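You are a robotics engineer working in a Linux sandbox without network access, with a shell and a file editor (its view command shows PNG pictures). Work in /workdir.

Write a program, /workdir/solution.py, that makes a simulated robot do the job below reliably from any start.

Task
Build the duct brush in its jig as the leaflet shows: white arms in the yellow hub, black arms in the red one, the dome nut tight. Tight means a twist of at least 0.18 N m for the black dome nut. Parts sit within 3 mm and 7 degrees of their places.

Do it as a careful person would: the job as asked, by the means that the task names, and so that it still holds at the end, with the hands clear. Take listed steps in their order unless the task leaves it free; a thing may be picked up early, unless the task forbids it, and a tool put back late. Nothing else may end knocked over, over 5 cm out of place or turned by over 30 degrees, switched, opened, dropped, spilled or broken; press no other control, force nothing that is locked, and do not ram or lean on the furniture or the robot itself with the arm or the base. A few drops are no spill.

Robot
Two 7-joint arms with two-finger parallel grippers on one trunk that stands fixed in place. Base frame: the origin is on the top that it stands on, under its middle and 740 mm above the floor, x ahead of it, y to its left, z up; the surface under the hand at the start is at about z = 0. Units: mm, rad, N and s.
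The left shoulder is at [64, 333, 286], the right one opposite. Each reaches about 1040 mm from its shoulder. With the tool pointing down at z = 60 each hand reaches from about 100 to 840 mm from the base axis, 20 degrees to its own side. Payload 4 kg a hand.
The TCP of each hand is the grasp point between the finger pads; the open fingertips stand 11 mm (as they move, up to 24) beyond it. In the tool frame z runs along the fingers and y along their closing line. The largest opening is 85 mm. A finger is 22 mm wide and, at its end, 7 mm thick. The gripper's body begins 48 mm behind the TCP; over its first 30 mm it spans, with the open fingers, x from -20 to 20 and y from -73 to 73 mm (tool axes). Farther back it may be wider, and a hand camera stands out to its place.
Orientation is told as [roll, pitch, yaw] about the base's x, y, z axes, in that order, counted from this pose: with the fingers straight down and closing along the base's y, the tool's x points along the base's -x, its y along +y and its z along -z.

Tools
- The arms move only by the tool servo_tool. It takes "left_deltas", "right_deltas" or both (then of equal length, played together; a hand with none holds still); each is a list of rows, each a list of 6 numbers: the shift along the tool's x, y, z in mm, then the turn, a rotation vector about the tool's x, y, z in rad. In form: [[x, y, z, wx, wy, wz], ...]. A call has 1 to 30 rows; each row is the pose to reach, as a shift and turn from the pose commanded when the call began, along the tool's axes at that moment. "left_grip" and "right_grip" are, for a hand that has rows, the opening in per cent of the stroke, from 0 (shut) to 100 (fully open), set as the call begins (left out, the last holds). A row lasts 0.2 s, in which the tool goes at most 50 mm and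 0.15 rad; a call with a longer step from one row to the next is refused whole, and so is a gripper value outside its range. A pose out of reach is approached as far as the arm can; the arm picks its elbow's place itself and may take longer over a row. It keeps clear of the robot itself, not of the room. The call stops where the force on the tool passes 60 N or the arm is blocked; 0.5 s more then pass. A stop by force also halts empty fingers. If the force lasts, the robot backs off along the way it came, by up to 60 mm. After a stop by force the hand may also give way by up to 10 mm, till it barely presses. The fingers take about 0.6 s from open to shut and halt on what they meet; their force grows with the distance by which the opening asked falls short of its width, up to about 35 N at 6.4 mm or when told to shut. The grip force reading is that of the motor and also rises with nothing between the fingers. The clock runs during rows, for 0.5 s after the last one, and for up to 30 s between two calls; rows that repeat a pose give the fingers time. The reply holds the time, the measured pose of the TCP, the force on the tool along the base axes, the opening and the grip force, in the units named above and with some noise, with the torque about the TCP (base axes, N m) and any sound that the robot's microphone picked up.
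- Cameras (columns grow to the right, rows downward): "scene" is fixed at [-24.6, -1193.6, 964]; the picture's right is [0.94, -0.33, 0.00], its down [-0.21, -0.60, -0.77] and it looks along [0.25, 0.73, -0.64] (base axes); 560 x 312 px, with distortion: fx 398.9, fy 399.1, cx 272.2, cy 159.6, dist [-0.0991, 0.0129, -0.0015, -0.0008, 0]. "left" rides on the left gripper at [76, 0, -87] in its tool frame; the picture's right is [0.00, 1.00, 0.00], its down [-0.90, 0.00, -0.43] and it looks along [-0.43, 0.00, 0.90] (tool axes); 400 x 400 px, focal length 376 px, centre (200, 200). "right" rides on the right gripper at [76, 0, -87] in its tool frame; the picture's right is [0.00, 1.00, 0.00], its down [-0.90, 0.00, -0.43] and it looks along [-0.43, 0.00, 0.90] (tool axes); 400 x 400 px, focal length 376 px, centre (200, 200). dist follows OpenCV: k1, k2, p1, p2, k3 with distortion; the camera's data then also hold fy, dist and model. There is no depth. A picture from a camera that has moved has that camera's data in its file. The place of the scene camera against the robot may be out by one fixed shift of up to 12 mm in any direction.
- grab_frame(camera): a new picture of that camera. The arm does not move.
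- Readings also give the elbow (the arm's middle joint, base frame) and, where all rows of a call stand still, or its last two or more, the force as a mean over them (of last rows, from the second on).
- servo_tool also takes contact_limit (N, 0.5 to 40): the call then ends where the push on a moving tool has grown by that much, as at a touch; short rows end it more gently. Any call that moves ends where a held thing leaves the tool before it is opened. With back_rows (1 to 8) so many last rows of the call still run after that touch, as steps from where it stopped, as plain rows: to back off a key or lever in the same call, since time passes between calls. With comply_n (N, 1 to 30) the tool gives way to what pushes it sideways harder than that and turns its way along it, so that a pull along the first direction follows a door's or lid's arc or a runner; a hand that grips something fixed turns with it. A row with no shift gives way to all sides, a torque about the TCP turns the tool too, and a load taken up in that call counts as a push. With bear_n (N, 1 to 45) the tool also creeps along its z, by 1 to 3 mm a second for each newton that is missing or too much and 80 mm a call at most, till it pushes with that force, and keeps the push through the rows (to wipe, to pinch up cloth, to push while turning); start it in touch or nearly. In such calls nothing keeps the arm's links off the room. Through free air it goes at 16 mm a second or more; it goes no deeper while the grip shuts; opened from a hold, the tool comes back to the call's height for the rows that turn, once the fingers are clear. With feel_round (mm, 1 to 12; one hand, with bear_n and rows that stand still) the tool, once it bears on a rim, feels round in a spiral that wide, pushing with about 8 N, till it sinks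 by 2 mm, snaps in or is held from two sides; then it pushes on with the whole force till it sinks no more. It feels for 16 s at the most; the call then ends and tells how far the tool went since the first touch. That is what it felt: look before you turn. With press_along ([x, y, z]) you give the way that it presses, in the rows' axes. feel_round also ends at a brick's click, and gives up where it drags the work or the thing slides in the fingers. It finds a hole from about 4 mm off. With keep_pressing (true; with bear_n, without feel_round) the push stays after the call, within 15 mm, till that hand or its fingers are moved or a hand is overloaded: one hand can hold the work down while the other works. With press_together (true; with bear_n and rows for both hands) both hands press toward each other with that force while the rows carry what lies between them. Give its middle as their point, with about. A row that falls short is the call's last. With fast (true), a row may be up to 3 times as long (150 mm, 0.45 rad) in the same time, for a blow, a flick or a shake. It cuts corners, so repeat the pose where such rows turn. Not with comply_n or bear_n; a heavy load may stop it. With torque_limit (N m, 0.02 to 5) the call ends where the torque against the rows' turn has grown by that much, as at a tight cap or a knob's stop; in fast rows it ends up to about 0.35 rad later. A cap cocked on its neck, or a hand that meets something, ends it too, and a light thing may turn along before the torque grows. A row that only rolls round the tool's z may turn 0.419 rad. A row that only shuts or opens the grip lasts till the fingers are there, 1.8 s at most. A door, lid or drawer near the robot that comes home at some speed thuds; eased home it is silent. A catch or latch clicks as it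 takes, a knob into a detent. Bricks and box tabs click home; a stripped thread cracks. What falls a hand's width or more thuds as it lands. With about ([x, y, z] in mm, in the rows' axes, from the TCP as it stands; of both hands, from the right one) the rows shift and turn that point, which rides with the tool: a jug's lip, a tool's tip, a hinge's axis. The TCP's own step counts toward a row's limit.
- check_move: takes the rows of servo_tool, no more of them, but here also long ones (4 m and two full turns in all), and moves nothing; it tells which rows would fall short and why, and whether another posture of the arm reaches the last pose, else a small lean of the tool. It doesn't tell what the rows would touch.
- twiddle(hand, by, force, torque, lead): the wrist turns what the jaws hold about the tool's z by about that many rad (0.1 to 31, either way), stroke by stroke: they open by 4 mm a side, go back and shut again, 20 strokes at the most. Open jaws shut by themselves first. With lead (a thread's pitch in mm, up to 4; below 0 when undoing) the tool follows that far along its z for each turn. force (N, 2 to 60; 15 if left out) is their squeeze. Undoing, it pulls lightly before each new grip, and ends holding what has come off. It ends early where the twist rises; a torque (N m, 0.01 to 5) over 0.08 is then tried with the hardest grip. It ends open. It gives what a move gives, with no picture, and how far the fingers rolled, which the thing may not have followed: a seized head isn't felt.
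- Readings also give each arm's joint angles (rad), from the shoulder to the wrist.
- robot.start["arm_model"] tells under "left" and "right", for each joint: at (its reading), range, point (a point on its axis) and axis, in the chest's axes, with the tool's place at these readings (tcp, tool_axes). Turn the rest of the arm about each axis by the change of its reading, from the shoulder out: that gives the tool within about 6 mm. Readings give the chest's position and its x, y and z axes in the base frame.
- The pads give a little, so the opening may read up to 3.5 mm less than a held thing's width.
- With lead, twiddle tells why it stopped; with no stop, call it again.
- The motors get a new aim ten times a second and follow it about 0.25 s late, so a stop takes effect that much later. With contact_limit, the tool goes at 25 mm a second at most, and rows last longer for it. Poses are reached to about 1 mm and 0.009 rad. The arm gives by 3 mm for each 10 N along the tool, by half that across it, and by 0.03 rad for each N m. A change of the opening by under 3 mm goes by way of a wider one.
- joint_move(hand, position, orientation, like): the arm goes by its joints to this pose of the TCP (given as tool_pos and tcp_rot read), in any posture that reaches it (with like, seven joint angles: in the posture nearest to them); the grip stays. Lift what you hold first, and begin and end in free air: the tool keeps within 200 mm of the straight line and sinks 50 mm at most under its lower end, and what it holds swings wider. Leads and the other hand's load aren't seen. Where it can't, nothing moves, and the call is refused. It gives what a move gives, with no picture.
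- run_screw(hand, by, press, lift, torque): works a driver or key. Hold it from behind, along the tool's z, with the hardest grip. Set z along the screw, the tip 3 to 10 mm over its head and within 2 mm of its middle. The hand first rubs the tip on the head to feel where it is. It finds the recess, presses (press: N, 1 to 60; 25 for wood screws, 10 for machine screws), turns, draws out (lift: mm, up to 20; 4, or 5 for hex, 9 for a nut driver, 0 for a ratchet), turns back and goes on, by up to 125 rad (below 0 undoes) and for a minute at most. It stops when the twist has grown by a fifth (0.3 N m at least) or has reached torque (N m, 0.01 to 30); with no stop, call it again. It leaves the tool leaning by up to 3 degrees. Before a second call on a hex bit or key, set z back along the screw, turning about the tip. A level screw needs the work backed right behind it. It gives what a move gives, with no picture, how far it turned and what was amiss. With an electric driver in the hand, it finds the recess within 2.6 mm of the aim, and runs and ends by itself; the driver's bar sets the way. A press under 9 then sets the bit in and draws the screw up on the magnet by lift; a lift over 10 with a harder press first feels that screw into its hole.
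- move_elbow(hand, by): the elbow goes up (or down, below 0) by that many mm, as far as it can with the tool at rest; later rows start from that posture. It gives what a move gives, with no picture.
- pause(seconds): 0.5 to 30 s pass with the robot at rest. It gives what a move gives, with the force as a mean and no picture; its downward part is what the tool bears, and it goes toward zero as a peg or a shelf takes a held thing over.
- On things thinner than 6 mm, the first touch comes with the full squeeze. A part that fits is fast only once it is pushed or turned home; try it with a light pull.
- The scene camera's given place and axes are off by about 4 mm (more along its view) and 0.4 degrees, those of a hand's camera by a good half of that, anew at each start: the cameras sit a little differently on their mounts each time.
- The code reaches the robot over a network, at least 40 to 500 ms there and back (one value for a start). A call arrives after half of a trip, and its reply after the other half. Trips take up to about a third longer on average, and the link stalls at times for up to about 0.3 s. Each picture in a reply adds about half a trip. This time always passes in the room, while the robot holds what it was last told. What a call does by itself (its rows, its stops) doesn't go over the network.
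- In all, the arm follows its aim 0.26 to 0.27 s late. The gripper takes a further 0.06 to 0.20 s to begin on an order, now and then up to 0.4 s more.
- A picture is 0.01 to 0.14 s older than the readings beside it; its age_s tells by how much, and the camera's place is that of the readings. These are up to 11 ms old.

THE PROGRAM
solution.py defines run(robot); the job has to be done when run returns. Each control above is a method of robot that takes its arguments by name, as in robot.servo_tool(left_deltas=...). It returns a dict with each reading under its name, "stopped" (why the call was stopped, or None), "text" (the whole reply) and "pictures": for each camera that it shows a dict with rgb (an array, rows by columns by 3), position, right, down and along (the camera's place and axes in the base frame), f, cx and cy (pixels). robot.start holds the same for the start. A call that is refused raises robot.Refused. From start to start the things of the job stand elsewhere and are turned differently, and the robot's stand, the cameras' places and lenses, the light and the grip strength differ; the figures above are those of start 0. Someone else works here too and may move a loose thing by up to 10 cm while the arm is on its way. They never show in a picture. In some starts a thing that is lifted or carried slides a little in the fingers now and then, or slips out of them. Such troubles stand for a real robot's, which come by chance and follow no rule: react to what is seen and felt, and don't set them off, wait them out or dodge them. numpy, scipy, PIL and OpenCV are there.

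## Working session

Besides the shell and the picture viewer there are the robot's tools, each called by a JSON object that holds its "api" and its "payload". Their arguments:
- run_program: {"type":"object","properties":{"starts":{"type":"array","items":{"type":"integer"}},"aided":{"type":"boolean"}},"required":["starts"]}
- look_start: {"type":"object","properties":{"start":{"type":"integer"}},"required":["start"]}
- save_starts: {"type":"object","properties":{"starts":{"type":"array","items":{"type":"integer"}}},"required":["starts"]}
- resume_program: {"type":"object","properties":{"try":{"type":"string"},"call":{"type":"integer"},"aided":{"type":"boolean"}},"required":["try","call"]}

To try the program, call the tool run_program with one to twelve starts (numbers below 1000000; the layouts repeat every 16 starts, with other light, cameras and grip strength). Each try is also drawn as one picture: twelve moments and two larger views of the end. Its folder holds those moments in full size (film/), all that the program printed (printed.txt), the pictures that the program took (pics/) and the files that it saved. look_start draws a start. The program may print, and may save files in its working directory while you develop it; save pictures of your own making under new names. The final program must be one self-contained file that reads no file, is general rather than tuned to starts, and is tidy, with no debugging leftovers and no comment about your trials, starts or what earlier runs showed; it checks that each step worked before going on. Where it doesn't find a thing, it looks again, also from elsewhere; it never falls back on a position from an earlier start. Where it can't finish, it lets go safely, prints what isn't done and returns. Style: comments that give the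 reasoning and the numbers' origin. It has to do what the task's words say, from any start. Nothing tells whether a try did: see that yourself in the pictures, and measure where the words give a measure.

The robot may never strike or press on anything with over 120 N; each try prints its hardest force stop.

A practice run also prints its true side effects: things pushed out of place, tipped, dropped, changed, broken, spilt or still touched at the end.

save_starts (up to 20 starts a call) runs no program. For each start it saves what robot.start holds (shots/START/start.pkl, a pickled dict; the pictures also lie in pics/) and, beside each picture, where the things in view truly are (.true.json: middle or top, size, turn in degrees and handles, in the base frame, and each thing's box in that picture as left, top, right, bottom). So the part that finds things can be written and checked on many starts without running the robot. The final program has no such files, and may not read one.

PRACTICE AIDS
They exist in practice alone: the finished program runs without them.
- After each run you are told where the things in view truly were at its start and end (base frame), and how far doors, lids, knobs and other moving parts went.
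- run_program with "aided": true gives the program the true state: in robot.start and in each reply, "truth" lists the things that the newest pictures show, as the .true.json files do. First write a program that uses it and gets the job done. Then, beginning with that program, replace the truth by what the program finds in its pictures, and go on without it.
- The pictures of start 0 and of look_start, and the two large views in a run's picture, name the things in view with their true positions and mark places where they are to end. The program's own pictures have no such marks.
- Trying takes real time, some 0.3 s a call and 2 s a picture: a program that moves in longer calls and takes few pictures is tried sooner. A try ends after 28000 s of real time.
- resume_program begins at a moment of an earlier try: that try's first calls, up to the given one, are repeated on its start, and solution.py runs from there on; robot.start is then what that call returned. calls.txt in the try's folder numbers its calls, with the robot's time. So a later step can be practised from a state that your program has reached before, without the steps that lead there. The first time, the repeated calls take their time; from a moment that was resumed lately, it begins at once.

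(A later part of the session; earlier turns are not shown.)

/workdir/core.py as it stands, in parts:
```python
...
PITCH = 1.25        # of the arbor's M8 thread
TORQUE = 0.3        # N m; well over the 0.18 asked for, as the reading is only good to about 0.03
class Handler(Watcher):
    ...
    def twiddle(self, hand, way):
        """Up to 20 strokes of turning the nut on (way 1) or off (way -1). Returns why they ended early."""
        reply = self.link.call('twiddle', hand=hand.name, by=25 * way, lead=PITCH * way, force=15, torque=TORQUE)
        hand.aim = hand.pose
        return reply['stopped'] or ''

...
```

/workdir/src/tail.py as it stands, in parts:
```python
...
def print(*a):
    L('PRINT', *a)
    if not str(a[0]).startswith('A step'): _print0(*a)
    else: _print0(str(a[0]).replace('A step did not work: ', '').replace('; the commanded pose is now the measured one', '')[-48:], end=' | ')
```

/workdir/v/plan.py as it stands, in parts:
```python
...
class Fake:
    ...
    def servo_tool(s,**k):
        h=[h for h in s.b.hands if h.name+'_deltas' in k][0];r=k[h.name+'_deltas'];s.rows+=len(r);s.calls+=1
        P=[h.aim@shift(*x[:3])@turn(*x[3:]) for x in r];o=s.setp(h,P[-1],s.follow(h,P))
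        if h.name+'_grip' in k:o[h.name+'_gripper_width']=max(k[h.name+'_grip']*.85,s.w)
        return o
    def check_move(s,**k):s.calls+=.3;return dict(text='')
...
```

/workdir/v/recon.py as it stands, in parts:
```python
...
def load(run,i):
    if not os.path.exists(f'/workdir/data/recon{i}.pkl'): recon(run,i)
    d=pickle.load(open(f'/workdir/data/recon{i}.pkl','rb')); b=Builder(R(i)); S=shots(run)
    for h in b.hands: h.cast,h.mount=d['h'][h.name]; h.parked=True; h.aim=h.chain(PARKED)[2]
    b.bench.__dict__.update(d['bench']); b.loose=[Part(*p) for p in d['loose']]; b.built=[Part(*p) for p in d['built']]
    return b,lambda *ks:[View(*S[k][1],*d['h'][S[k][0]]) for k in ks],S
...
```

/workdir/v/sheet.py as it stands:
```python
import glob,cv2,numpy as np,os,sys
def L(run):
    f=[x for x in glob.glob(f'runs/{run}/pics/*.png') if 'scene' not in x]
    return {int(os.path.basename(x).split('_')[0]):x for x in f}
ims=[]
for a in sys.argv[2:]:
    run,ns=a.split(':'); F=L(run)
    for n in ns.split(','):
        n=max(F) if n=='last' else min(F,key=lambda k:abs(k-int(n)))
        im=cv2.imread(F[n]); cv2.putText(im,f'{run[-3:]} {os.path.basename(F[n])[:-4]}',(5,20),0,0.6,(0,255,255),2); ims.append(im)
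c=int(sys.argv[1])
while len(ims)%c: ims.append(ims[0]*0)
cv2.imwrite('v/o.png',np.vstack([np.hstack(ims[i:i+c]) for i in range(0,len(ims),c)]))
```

```bash
cd /workdir; python v/sheet.py 5 029_start110:last 029_start111:last 029_start112:last 029_start113:last 029_start114:last 029_start115:last 029_start116:last 029_start119:last 029_start120:last 029_start122:last; ls runs/029_start112 runs/029_start112/film; ls runs/029_start112/pics | tail -8; sed -n 715,745p runs/029_start112/calls.txt; grep -n "def twiddle" -A22 src/*.py; grep -n "def let_go" -A25 src/*.py
```

```text
runs/029_start112:
calls.txt
film
film.png
pics
printed.txt
solution.py

runs/029_start112/film:
00_0s.png
01_57s.png
02_107s.png
03_177s.png
04_286s.png
05_401s.png
06_622s.png
07_813s.png
08_1014s.png
09_1255s.png
10_1469s.png
11_1787s.png
780_right.json
780_right.png
783_right.json
783_right.png
785_right.json
785_right.png
791_right.json
791_right.png
715 1468.5 s servo_tool
716 1468.6 s grab_frame
717 1469.2 s check_move
718 1474.7 s servo_tool
719 1476.0 s servo_tool
720 1476.1 s grab_frame
721 1483.0 s servo_tool
722 1488.5 s servo_tool
723 1488.6 s grab_frame
724 1495.7 s servo_tool
725 1495.8 s grab_frame
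726 1498.5 s servo_tool
727 1499.8 s servo_tool
728 1501.2 s servo_tool
729 1501.5 s check_move
730 1506.1 s servo_tool
731 1506.2 s grab_frame
732 1508.0 s servo_tool
733 1509.5 s servo_tool
734 1570.5 s twiddle
735 1602.6 s twiddle
736 1635.7 s twiddle
737 1668.3 s twiddle
738 1700.8 s twiddle
739 1732.6 s twiddle
740 1764.1 s twiddle
741 1765.3 s servo_tool
742 1766.2 s servo_tool
743 1767.0 s servo_tool
744 1767.3 s check_move
745 1767.5 s check_move
src/p6.py:98:    def twiddle(self, hand, way):
src/p6.py-99-        """Up to 20 strokes of turning the nut on (way 1) or off (way -1). Returns why they ended early."""
src/p6.py-100-        reply = self.link.call('twiddle', hand=hand.name, by=25 * way, lead=PITCH * way, force=15, torque=TORQUE)
src/p6.py-101-        hand.aim = hand.pose
src/p6.py-102-        return reply['stopped'] or ''
src/p6.py-103-
src/p6.py-104-    @staticmethod
src/p6.py-105-    def holds(hand):
src/p6.py-106-        return hand.part is not None and hand.width > max(1.5, hand.grasp.width - 5)
src/p6.py-107-
src/p6.py-108-    def still_held(self, hand):
src/p6.py-109-        if not self.holds(hand):
src/p6.py-110-            raise Trouble(f'the {NAMES[hand.part.kind]} has slipped out of the fingers')
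src/p6.py-111-
src/p6.py-112-    @staticmethod
src/p6.py-113-    def let_go(hand, spare=16, back=30):
src/p6.py-114-        """Opens the fingers, backs off, and returns the part at the pose in which it was left."""
src/p6.py-115-        part, hand.part, hand.trail = hand.part, None, []
src/p6.py-116-        part.pose = hand.pose @ hand.hold
src/p6.py-117-        hand.grip(hand.grasp.width + spare)
src/p6.py-118-        for pose in hand.grasp.way_down(hand.aim):      # where it touches the table, it goes on just above that
src/p6.py-119-            if hand.move(pose, step=4, contact_limit=4):
src/p6.py-120-                hand.move(shift(*pose[:2, 3] - hand.pose[:2, 3], 1.5) @ hand.aim, step=4, contact_limit=4)
src/p6.py:113:    def let_go(hand, spare=16, back=30):
src/p6.py-114-        """Opens the fingers, backs off, and returns the part at the pose in which it was left."""
src/p6.py-115-        part, hand.part, hand.trail = hand.part, None, []
src/p6.py-116-        part.pose = hand.pose @ hand.hold
src/p6.py-117-        hand.grip(hand.grasp.width + spare)
src/p6.py-118-        for pose in hand.grasp.way_down(hand.aim):      # where it touches the table, it goes on just above that
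src/p6.py-119-            if hand.move(pose, step=4, contact_limit=4):
src/p6.py-120-                hand.move(shift(*pose[:2, 3] - hand.pose[:2, 3], 1.5) @ hand.aim, step=4, contact_limit=4)
src/p6.py-121-        hand.move(hand.aim @ shift(z=-back), step=10)
src/p6.py-122-        return part
src/p6.py-123-
src/p6.py-124-    def meeting(self, giver, first, second, part):
src/p6.py-125-        """The lowest pose in free air at which the giver can offer the part to the other hand, or None."""
src/p6.py-126-        taker = self.other(giver)
src/p6.py-127-        room = self.room([part])
src/p6.py-128-        shapes = [np.vstack([gripper(grasp.width + 18), Part(part.kind, inv(grasp.pose)).bulk()]) for grasp in (first, second)]
src/p6.py-129-        # Each hand points across from its own side, so that the two arms stay apart.
src/p6.py-130-        turns = []
src/p6.py-131-        for tilt, swing, k in product((0.8, 1.2, PI / 2), (0, -0.4, 0.4), range(12)):
src/p6.py-132-            A = turn(z=swing) @ turn(x=-giver.side * tilt) @ turn(z=k * PI / 6) @ DOWN
src/p6.py-133-            B = A @ inv(first.pose) @ second.pose
src/p6.py-134-            if B[1, 2] * giver.side > 0.5 and B[2, 2] < 0.05:
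src/p6.py-135-                turns.append((A, B))
src/p6.py-136-        for z in (110, 170, 230, 290):
src/p6.py-137-            options = []
src/p6.py-138-            for x, y, poses in product((320, 400), (-200, -100, 0, 100, 200), turns):
```

View /workdir/v/o.png

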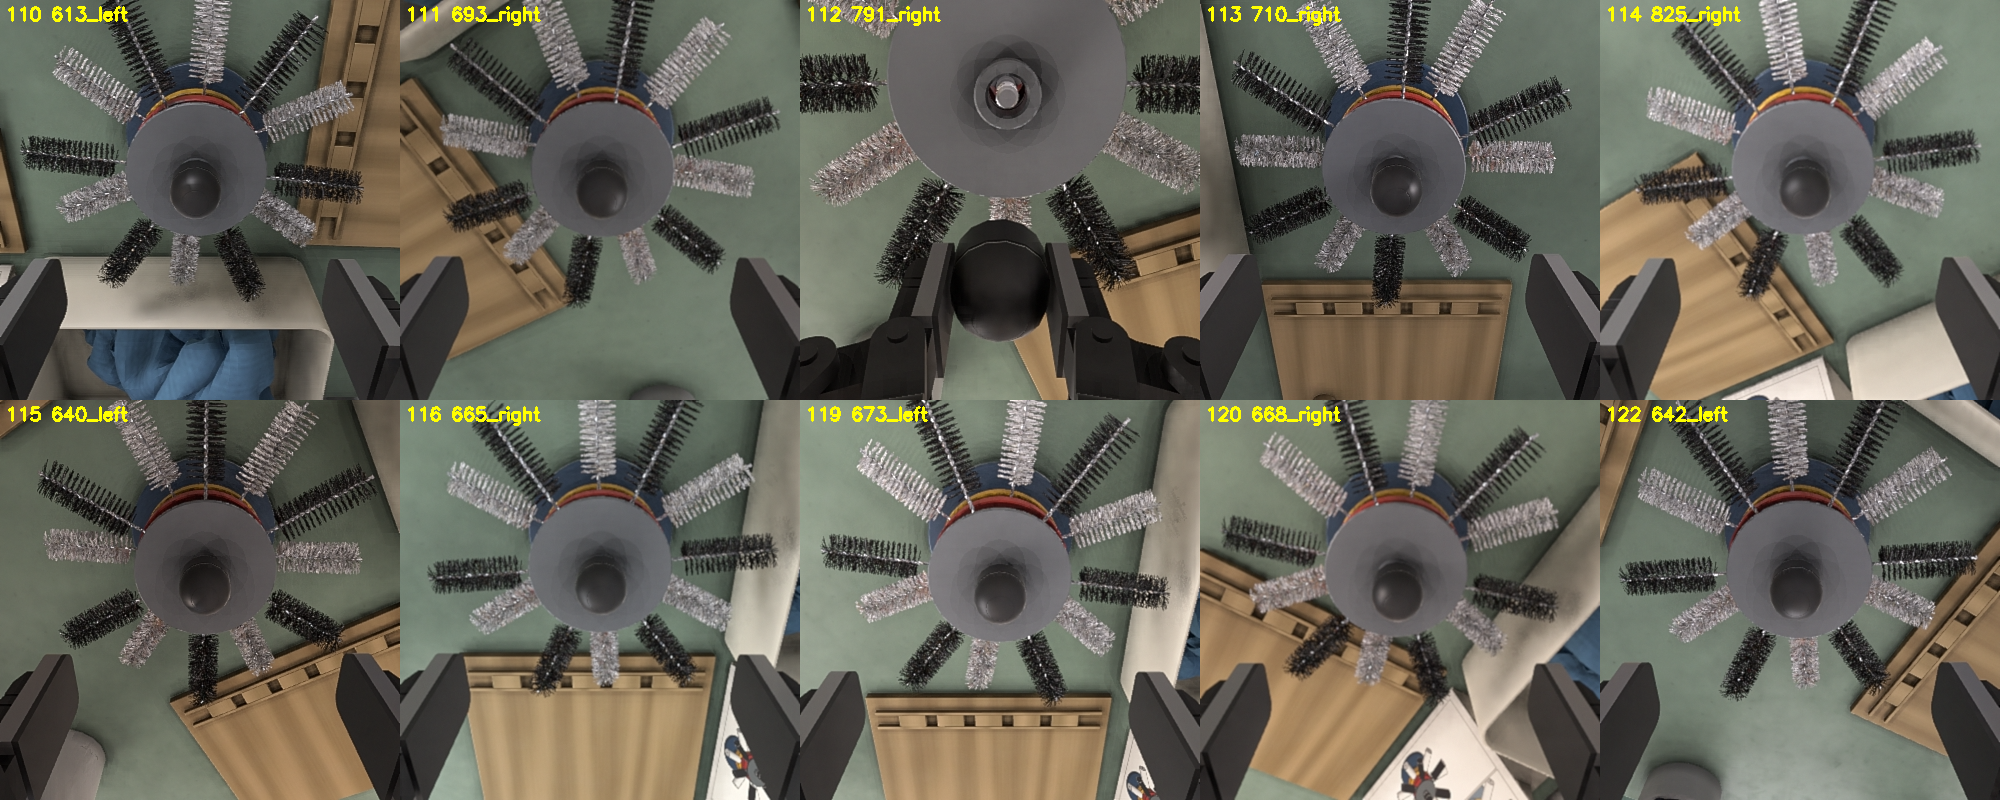

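```bash
cd /workdir; ls runs/029_start112/pics | grep png | tail -24; python - <<'E'
import json,glob,re
import numpy as np
from PIL import Image, ImageDraw
fs=sorted(glob.glob('runs/029_start112/pics/*.png'),key=lambda f:int(re.findall(r'(\d+)_',f.split('/')[-1])[0]))
fs=[f for f in fs if 722<=int(f.split('/')[-1].split('_')[0])<=756]
W=Image.new('RGB',(2000,400*((len(fs)+4)//5)))
for i,f in enumerate(fs):
    j=json.load(open(f[:-4]+'.json'))
    print(f.split('/')[-1], np.round(j['position'],1), np.round(j['along'],2), np.round(j['right'],2))
    im=Image.open(f).convert('RGB').resize((400,400)); ImageDraw.Draw(im).text((3,3),f.split('/')[-1],fill=(255,255,0))
    W.paste(im,(400*(i%5),400*(i//5)))
W.save('v/o.png')
E
```

```text
693_right.png
695_right.png
697_right.png
704_right.png
714_right.png
717_right.png
722_left.png
724_left.png
726_left.png
733_left.png
740_left.png
743_left.png
746_left.png
749_left.png
753_right.png
755_right.png
757_right.png
764_right.png
772_right.png
775_right.png
780_right.png
783_right.png
785_right.png
791_right.png
722_left.png [482.1 201.7 189. ] [ 0.    0.43 -0.9 ] [-1. -0. -0.]
724_left.png [376.4 219.5 165.7] [ 0.55  0.32 -0.77] [-0.5   0.87  0.  ]
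726_left.png [485.1 165.  170. ] [-0.01  0.43 -0.9 ] [-1.   -0.02 -0.  ]
733_left.png [ 227.2 -128.   275.3] [ 0.33  0.29 -0.9 ] [-0.66  0.75  0.  ]
740_left.png [ 200.3 -131.2  303.1] [ 0.37  0.21 -0.9 ] [-0.5   0.86 -0.  ]
743_left.png [ 328.1 -164.1  299. ] [-0.22  0.38 -0.9 ] [-0.87 -0.5  -0.  ]
746_left.png [ 301.9 -191.4  301.8] [-0.22  0.38 -0.9 ] [-0.86 -0.51 -0.  ]
749_left.png [ 173.7 -150.8  303.2] [ 0.37  0.21 -0.9 ] [-0.5   0.87 -0.  ]
753_right.png [ 462.9 -541.5  189. ] [-0.37  0.22 -0.9 ] [-0.5  -0.87 -0.  ]
755_right.png [ 394.3 -618.6  162.7] [ 0.    0.64 -0.77] [-1. -0. -0.]
```

View /workdir/v/o.png

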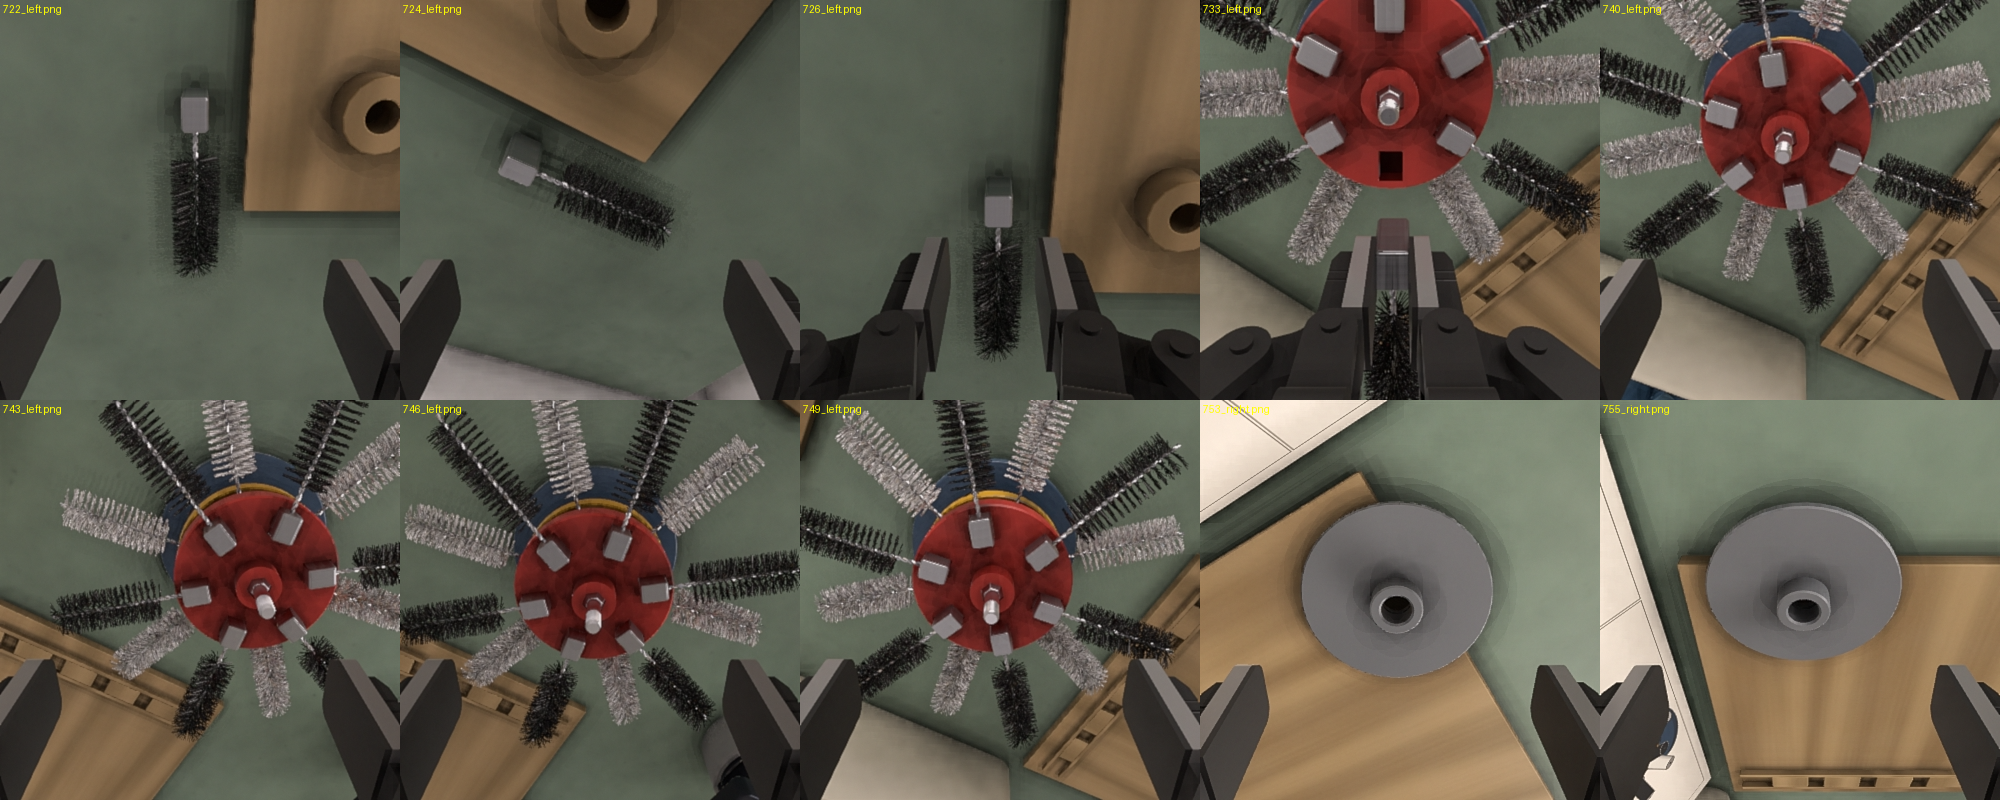

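View /workdir/runs/029_start112/film.png

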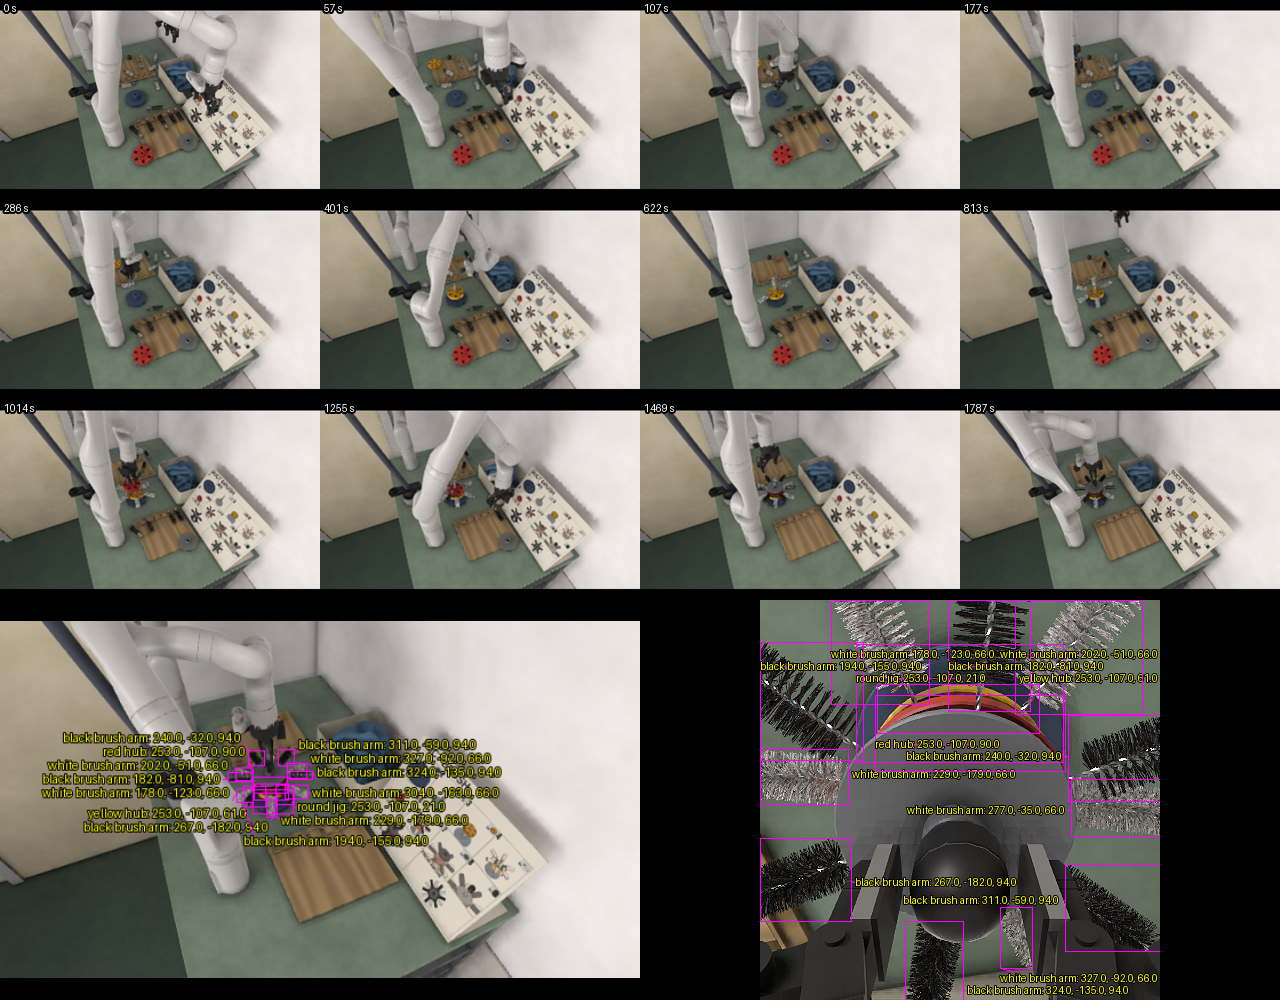

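```bash
cd /workdir; for s in 110 111 113 114 115 116 119 120 122; do echo $s; grep -B1 twiddle runs/029_start$s/calls.txt | tr '\n' ';'; echo; done; grep -n "^TORQUE\|^PITCH\|PITCH,\|TORQUE" src/*.py | head; sed -n '/^class Hand/,/^class [A-GI-Z]/p' core.py | head -220
cat > solution.py <<'E'
def run(robot):
    def show(tag, r):
        print(tag, '|', r['text'].replace('\n', ' ; ')[:1500], flush=True)
    show('start', robot.start)
    for i in range(3):
        show(f'twiddle {i}', robot.twiddle(hand='right', by=25, lead=PITCH, force=15, torque=TORQUE))
    show('open', robot.servo_tool(right_deltas=[[0]*6]*2, right_grip=50))
    show('up', robot.servo_tool(right_deltas=[[0,0,-10*k,0,0,0] for k in (1,2,3)]))
    print(robot.check_move(right_deltas=[[0,0,-10*k,0,0,0] for k in (1,2,3)])['text'])
    for by in (40, -40, -40):
        try:
            show(f'elbow {by}', robot.move_elbow(hand='right', by=by))
            show('up', robot.servo_tool(right_deltas=[[0,0,-5*k,0,0,0] for k in (1,2)]))
        except robot.Refused as e:
            print('refused', e)
E
python - <<'E'
import core
open('solution.py','a').write(f'\nPITCH, TORQUE = {core.PITCH}, {core.TORQUE}\n')
E
tail -2 solution.py
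```

```text
110
545 1245.1 s servo_tool;546 1312.6 s twiddle;547 1372.8 s twiddle;548 1427.9 s twiddle;
111
625 1336.5 s servo_tool;626 1404.1 s twiddle;627 1465.3 s twiddle;628 1519.9 s twiddle;
113
639 1475.0 s servo_tool;640 1542.5 s twiddle;641 1604.8 s twiddle;642 1662.3 s twiddle;
114
752 1529.5 s servo_tool;753 1600.3 s twiddle;754 1661.5 s twiddle;755 1716.2 s twiddle;
115
569 1434.0 s servo_tool;570 1497.8 s twiddle;571 1558.1 s twiddle;572 1625.5 s twiddle;
116
594 1293.3 s servo_tool;595 1360.2 s twiddle;596 1421.5 s twiddle;597 1476.2 s twiddle;
119
602 1420.2 s servo_tool;603 1485.2 s twiddle;604 1545.2 s twiddle;605 1600.0 s twiddle;
120
601 1349.5 s servo_tool;602 1416.6 s twiddle;603 1478.2 s twiddle;604 1543.4 s twiddle;
122
574 1288.5 s servo_tool;575 1355.3 s twiddle;576 1416.4 s twiddle;577 1472.6 s twiddle;
src/p6.py:5:PITCH = 1.25        # of the arbor's M8 thread
src/p6.py:6:TORQUE = 0.3        # N m; well over the 0.18 asked for, as the reading is only good to about 0.03
src/p6.py:100:        reply = self.link.call('twiddle', hand=hand.name, by=25 * way, lead=PITCH * way, force=15, torque=TORQUE)
class Hand:
    """One arm with its gripper and camera.

    Its moves are planned for the posture with the elbow straight up (third joint
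    at zero), in which the joint angles follow from the pose in closed form.
    """

    def __init__(self, link, name):
        self.link, self.name = link, name
        self.side = 1 if name == 'left' else -1
        start = link.robot.start
        model = start['arm_model'][name]
        points = np.array(model['point'])
        self.shoulder = points[1] @ np.array(start['chest axes']) + start['chest position']
        self.upper = norm(points[3] - points[1])
        self.fore = norm(points[5] - points[3])
        self.reach = norm(np.array(model['tcp']) - points[5])
        self.range = np.array(model['range'])
        roll, bend = self.side * UP, [0, 1, 0]
        self.axes = np.array([-roll, bend, roll, bend, roll, bend, roll])
        self.aim = self.pose      # rows count from the pose last commanded, not from the one read
        self.parked = False
        self.trail = []           # the routes it has taken since it last parked, gripped or let go
        self.cast = self.mount = None                 # its camera's colour cast and error on its mount
        self.part = self.grasp = self.hold = None     # what it holds, how, and that part's pose in the tool's frame

    def read(self, what):
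        return self.link.last[f'{self.name}_{what}']

    @property
    def pose(self):
        T = shift(*self.read('tool_pos'))
        T[:3, :3] = Rotation.from_euler('xyz', self.read('tcp_rot')).as_matrix()
        return T @ DOWN

    @property
    def width(self):
        return self.read('gripper_width')

    @property
    def askew(self):
        """Whether the elbow has wandered far from straight up."""
        return abs(self.read('joint angles')[2]) > 0.4

    def joints(self, T):
        """The joint angles for a pose, or None where the wrist is out of reach."""
        d = T[:3, 3] - self.reach * T[:3, 2] - self.shoulder
        a, b, c = self.upper, self.fore, norm(d)
        if not a - b < c < a + b:
            return None
        azimuth = np.arctan2(d[1], d[0])
        bend = PI - np.arccos((a * a + b * b - c * c) / (2 * a * b))
        lift = np.arctan2(norm(d[:2]), d[2]) - np.arccos((a * a + c * c - b * b) / (2 * a * c))
        M = (turn(z=azimuth) @ turn(y=lift + bend))[:3, :3].T @ T[:3, :3] * [-1, -1, 1]
        return np.array([-self.side * azimuth, lift, 0, bend,
                         self.side * np.arctan2(M[1, 2], M[0, 2]), np.arccos(np.clip(M[2, 2], -1, 1)),
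                         self.side * np.arctan2(M[2, 1], -M[2, 0])])

    def frames(self, q):
        """The frame of each joint, and last the tool's; in turn the joints roll about their z and bend about their y."""
        frames = [shift(*self.shoulder)]
        for i, length in enumerate((0, self.upper, 0, self.fore, 0, 0, self.reach)):
            frames.append(frames[-1] @ turn(*self.axes[i] * q[i]) @ shift(z=length))
        return frames[:7] + [frames[7] @ turn(z=PI)]

    def chain(self, q):
        """The elbow, the wrist and the tool's pose at these joint angles."""
        frames = self.frames(q)
        return frames[2][:3, 3], frames[4][:3, 3], frames[7]

    def elbows(self, poses):
        """Where the elbow will be at each of these poses: servo_tool takes the least joint motion for each step."""
        q, found = np.array(self.read('joint angles')), []
        error = self.read('elbow') - self.chain(q)[0]
        for A, B in zip([self.aim, *poses], poses):
            for s in np.linspace(0, 1, int(gap(A, B)[0] / 25) + 3)[1:]:
                *frames, tool = self.frames(q)
                axes = [frame[:3, :3] @ axis for frame, axis in zip(frames, self.axes)]
                slopes = np.array([[*np.cross(axis, tool[:3, 3] - frame[:3, 3]), *axis] for frame, axis in zip(frames, axes)])
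                T = between(A, B, s)
                q = q + np.linalg.pinv(slopes.T) @ np.r_[T[:3, 3] - tool[:3, 3], rotvec(T @ inv(tool))]
            found.append(self.chain(q)[0] + error)
        return np.array(found)

    def slack(self, T):
        """How far (rad) a pose keeps from the joints' stops and from a stretched arm or wrist."""
        q = self.joints(T)
        if q is None:
            return -1.
        room = np.minimum(q - self.range[:, 0], self.range[:, 1] - q)
        room[[0, 4, 6]] -= 0.2      # these three take up the elbow's sideways wander
        room[3] *= 3                # the elbow's bend is not touched by it
        return min(room.min(), q[3] - 0.3, q[5] - 0.25)

    def path(self, A, B):
        """Poses from A to B along which every joint turns evenly, so that none meets its stop."""
        a, b = self.joints(A), self.joints(B)
        n = int(np.abs(b - a).max() / 0.12) + 1
        return [self.chain(a + (b - a) * (i + 1) / n)[2] for i in range(n)]

    def rows(self, poses):
        steps = [inv(self.aim) @ T for T in poses]
        return {f'{self.name}_deltas': [[float(v) for v in (*D[:3, 3], *rotvec(D))] for D in steps]}

    def can_follow(self, poses):
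        """Asks the robot whether the arm would get through these poses without meeting the robot itself."""
        some = [poses[round(i)] for i in np.linspace(0, len(poses) - 1, min(len(poses), 30))]
        return 'would meet' not in self.link.call('check_move', **self.rows(some))['text']

    def servo(self, poses, grip=None, **options):
        """One servo call with a row for each pose; grip is the opening in mm. Returns why it stopped."""
        options.update(self.rows(poses))
        if grip is not None:
            options[f'{self.name}_grip'] = float(np.clip(grip / 0.85, 0, 100))
        stopped = self.link.call('servo_tool', **options)['stopped']
        if stopped or 'bear_n' in options or 'comply_n' in options:
            self.aim = self.pose
            return stopped
        # Poses are reached to about 1 mm and 0.009 rad; a miss beyond that means that the aim was misjudged.
        far, angle = gap(self.pose, poses[-1])
        self.aim = between(self.pose, poses[-1], 0.7 / max(1, far, angle / 0.009))
        return 'the arm fell short' if far > 12 or angle > 0.1 else None

    def move(self, *poses, grip=None, step=45., **options):
        """Goes through the poses in straight lines, step mm a row; returns why it stopped, or None."""
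        todo = list(poses)
        while todo:
            at, rows = self.aim, []
            # A call ends before its turn nears half a circle, where rotation vectors jump.
            while todo and len(rows) < 30 and gap(self.aim, at)[1] < 2.6:
                far, angle = gap(at, todo[0])
                n = int(max(far / step, angle / 0.135)) + 1
                at = between(at, todo[0], 1 / n)
                rows.append(at)
                if n == 1:
                    todo.pop(0)
            stopped = self.servo(rows, grip, **options)
            if stopped:
                return stopped
        return None

    def go(self, *poses, **options):
        """A move through free air."""
        if stopped := self.move(*poses, **options):
            raise Trouble(f'the {self.name} hand was stopped: {stopped}')

    def grip(self, opening):
        self.servo([self.aim], opening)

    def swing(self, T):
        """Goes to a pose by the joints, which also sets the elbow straight up again."""
        self.link.call('joint_move', hand=self.name, position=T[:3, 3].tolist(), like=self.joints(T).tolist(),
                       orientation=Rotation.from_matrix((T @ DOWN)[:3, :3]).as_euler('xyz').tolist())
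        self.aim = T if gap(self.pose, T)[0] < 3 else self.pose

    def shot(self):
        return self.link.call('grab_frame', camera=self.name)['pictures'][self.name], self.pose, self.width


class Link:
class Handler(Watcher):
    """Picks parts up, passes them from hand to hand, and puts them down."""

    def picks(self, part, room, plain):
        """The plain or the other ways to pick a part up, best first, as (hand, grasp, opening)."""
        options = []
        for hand, grasp in product(self.hands, grasps(part.kind)):
            if grasp.plain != plain or isinstance(grasp, RimGrasp) and lean(part.pose) < 1:
                continue
            *way, T = grasp.way_in(part)
            # A stretched arm must still be able to lift the part over its neighbours.
            if T[2, 2] > -0.6 or min(hand.slack(T), hand.slack(shift(z=70) @ T)) < 0.1:
                continue
            steps = [T] + [between(A, B, s) for A, B in zip(way, [*way[1:], T]) for s in (0, 0.4, 0.7)]
            for cost, spare, margin in grasp.clearances:
                shape = gripper(grasp.width, grasp.width + spare)
                if all(room.admits(hand, step, shape, margin) for step in steps):
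                    cost += (grasp.cost + 3 * (1 + T[2, 2]) + 2 * max(0, 0.5 - hand.slack(T)) + 0.2 * hand.parked
                             + 0.04 * abs(hand.joints(T)[6]) + abs(T[1, 3] - hand.shoulder[1]) / 1000
                             + 1.5 * part.tried.count((hand, grasp)))
                    options.append((cost, hand, grasp, grasp.width + spare))
                    break
        return [option[1:] for option in sorted(options, key=lambda option: option[0])]

    def looker(self, part):
        """The hand that is likely to pick a part up, and its pose for that."""
        room = self.room([part])
        for hand, grasp, _ in self.picks(part, room, True) or self.picks(part, room, False):
            return hand, grasp.way_in(part)[-1]
        hand = min(self.hands, key=lambda hand: abs(norm(hand.shoulder[:2] - part.middle[:2]) - 400))
        return hand, hand.chain(PARKED)[2]

    @staticmethod
    def close_on(hand, way, part, grasp):
        """Goes gently along the way to the grasp's pose and shuts the fingers."""
        *way, T = way
        back, rise = [hand.aim], 0
        for pose in way:        # where it touches the table, it goes on just above that
            if hand.move(shift(z=rise) @ pose, step=4, contact_limit=4):
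                rise = np.clip(hand.pose[2, 3] + 1 - pose[2, 3], rise, 5)
            back.insert(0, shift(z=1) @ hand.aim)
        if not hand.move(T, step=5, contact_limit=5) and gap(hand.pose, T)[0] > 1.6:
            hand.move(T @ inv(hand.pose) @ hand.aim, contact_limit=5)
        trouble = f'the fingers met something {gap(hand.pose, T)[0]:.0f} mm short of the {NAMES[part.kind]}'
        if gap(hand.pose, T)[0] < 3.5:
            opening = hand.width
            hand.grip(0)
            # The pads give by up to 3.5 mm; a hexagon caught on its corners is up to 3.7 mm wider.
            if abs(hand.width - grasp.width) < 4.5:
                miss = inv(hand.pose) @ T
                hand.part, hand.grasp, hand.hold = part, grasp, shift(miss[0, 3], 0, miss[2, 3]) @ inv(grasp.pose)
                hand.trail = []
                return
            trouble = f'the fingers shut to {hand.width:.0f} mm on the {NAMES[part.kind]}'
            hand.grip(opening)
        hand.move(*back, step=15)
        raise Trouble(trouble)

    def reach_for(self, part, hand, grasp, opening):
        """Takes hold of a part where it lies, after a last look from just above it; False if the arm cannot get there."""

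PITCH, TORQUE = 1.25, 0.3
```

{"api": "resume_program", "payload": {"try": "029_start112", "call": 733}}

```text
start 112: the program ran to its end; ended at 1643 s after 12 calls; force stops 0; side effects: none; picture: runs/030_start112/film.png
truly, at the start (base frame, mm): round jig middle [253.0, -107.0, 21.0], turned -106.0 degrees; hexagon arbor middle [388.0, 143.0, 67.0], turned -100.0 degrees; white brush arm middle [278.0, 127.0, 24.0], turned -67.0 degrees; white brush arm middle [416.0, -54.0, 15.0], turned -102.0 degrees; white brush arm middle [242.0, 16.0, 16.0], turned -177.0 degrees; white brush arm middle [526.0, 212.0, 15.0], turned 64.0 degrees; white brush arm middle [467.0, 114.0, 18.0], turned -160.0 degrees; red hub middle [154.0, -474.0, 20.0], turned 46.0 degrees; black brush arm middle [327.0, -232.0, 15.0], turned -18.0 degrees; black brush arm middle [250.0, -335.0, 24.0], turned -90.0 degrees; black brush arm middle [323.0, -342.0, 24.0], turned 94.0 degrees; black brush arm middle [167.0, -342.0, 24.0], turned 114.0 degrees; black brush arm middle [382.0, -335.0, 24.0], turned -90.0 degrees; black brush arm middle [426.0, -335.0, 24.0], turned -90.0 degrees; grey cover disc middle [394.0, -499.0, 18.0], turned -122.0 degrees; black dome nut middle [343.0, 294.0, 26.0], turned -82.0 degrees
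truly, at the end (base frame, mm): round jig middle [253.0, -107.0, 21.0], turned -106.0 degrees; yellow hub middle [253.0, -107.0, 61.0], turned -168.0 degrees; white brush arm middle [277.0, -35.0, 66.0], turned 71.0 degrees; white brush arm middle [327.0, -92.0, 66.0], turned 11.0 degrees; white brush arm middle [304.0, -163.0, 66.0], turned -47.0 degrees; white brush arm middle [178.0, -123.0, 66.0], turned -169.0 degrees; white brush arm middle [229.0, -180.0, 66.0], turned -108.0 degrees; white brush arm middle [202.0, -51.0, 66.0], turned 132.0 degrees; red hub middle [253.0, -107.0, 90.0], turned 129.0 degrees; black brush arm middle [267.0, -182.0, 94.0], turned -79.0 degrees; black brush arm middle [182.0, -81.0, 94.0], turned 160.0 degrees; black brush arm middle [311.0, -59.0, 94.0], turned 40.0 degrees; black brush arm middle [240.0, -32.0, 94.0], turned 99.0 degrees; black brush arm middle [194.0, -155.0, 94.0], turned -141.0 degrees; black brush arm middle [324.0, -135.0, 94.0], turned -22.0 degrees; grey cover disc middle [253.0, -109.0, 112.0], turned -53.0 degrees
t_joint angles: [0.115, 0.056, 0.038, 0.78, -0.01, 1.817, 0.017] ; left_elbow: [83.2, 332.0, 705.3] ; right_tool_pos: [251.9, -106.8, 155.1] ; right_tcp_rot: [0.0, -0.003, -0.218] ; right_ft_force: [-0.3, 0.1, 0.5] ; right_ft_torque: [-0.03, -0.04, -0.02] ; right_gripper_width: 42.6 ; right_grasp_force: 0.0 ; right_joint angles: [1.923, 0.841, 1.775, 2.238, -0.869, 1.269, -3.077] ; right_elbow: [-36.6, -24.9, 561.5] ; right hand out of reach, approached as far as the arm can: row 1 (row 1: the arm would meet the robot's body; short by 5.0 mm and 0.0 rad) ; right joints allow a turn about the tool's z of: [0.0, -6.283] ; chest position: [-0.1, 0.1, 285.7] ; chest axes: [[1.0, 0.0, 0.0], [0.0,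 1.0, 0.0], [0.0, 0.0, 1.0]]
elbow -40 | time: 1642.4 ; left_tool_pos: [460.9, 294.6, 643.3] ; left_tcp_rot: [-0.003, 0.49, 3.042] ; left_ft_force: [0.1, -0.7, -0.2] ; left_ft_torque: [-0.03, 0.0, 0.0] ; left_gripper_width: 85.0 ; left_grasp_force: 0.1 ; left_joint angles: [0.115, 0.056, 0.038, 0.78, -0.01, 1.817, 0.017] ; left_elbow: [83.2, 332.0, 705.3] ; right_tool_pos: [251.9, -106.8, 155.1] ; right_tcp_rot: [0.0, -0.003, -0.218] ; right_ft_force: [-0.1, -0.7, 0.4] ; right_ft_torque: [-0.02, -0.02, 0.02] ; right_gripper_width: 42.6 ; right_grasp_force: 0.1 ; right_joint angles: [1.923, 0.841, 1.775, 2.238, -0.869, 1.269, -3.077] ; right_elbow: [-36.6, -24.9, 561.5] ; right hand out of reach, approached as far as the arm can: row 1 ; chest position: [-0.1, 0.1, 285.7] ; chest axes: [[1.0, 0.0, 0.0], [0.0, 1.0, 0.0], [0.0, 0.0, 1.0]]
up | time: 1643.2 ; left_tool_pos: [460.9, 294.6, 643.3] ; left_tcp_rot: [-0.003, 0.49, 3.042] ; left_ft_force: [-0.2, 0.0, -0.3] ; left_ft_torque: [-0.01, -0.01, 0.07] ; left_gripper_width: 85.0 ; left_grasp_force: 0.0 ; left_joint angles: [0.115, 0.056, 0.038, 0.78, -0.01, 1.817, 0.017] ; left_elbow: [83.2, 332.0, 705.3] ; right_tool_pos: [251.9, -106.8, 155.1] ; right_tcp_rot: [0.0, -0.003, -0.218] ; right_ft_force: [-0.3, -0.3, -0.1] ; right_ft_torque: [0.01, 0.02, 0.0] ; right_gripper_width: 42.6 ; right_grasp_force: 0.0 ; right_joint angles: [1.923, 0.841, 1.775, 2.238, -0.869, 1.269, -3.077] ; right_elbow: [-36.6, -24.9, 561.5] ; right hand out of reach, approached as far as the arm can: row 1 (row 1: the arm would meet the robot's body; short by 5.0 mm and 0.0 rad) ; right joints allow a turn about the tool's z of: [0.0, -6.283] ; chest position: [-0.1, 0.1, 285.7] ; chest axes: [[1.0, 0.0, 0.0], [0.0, 1.0, 0.0], [0.0, 0.0, 1.0]]
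```

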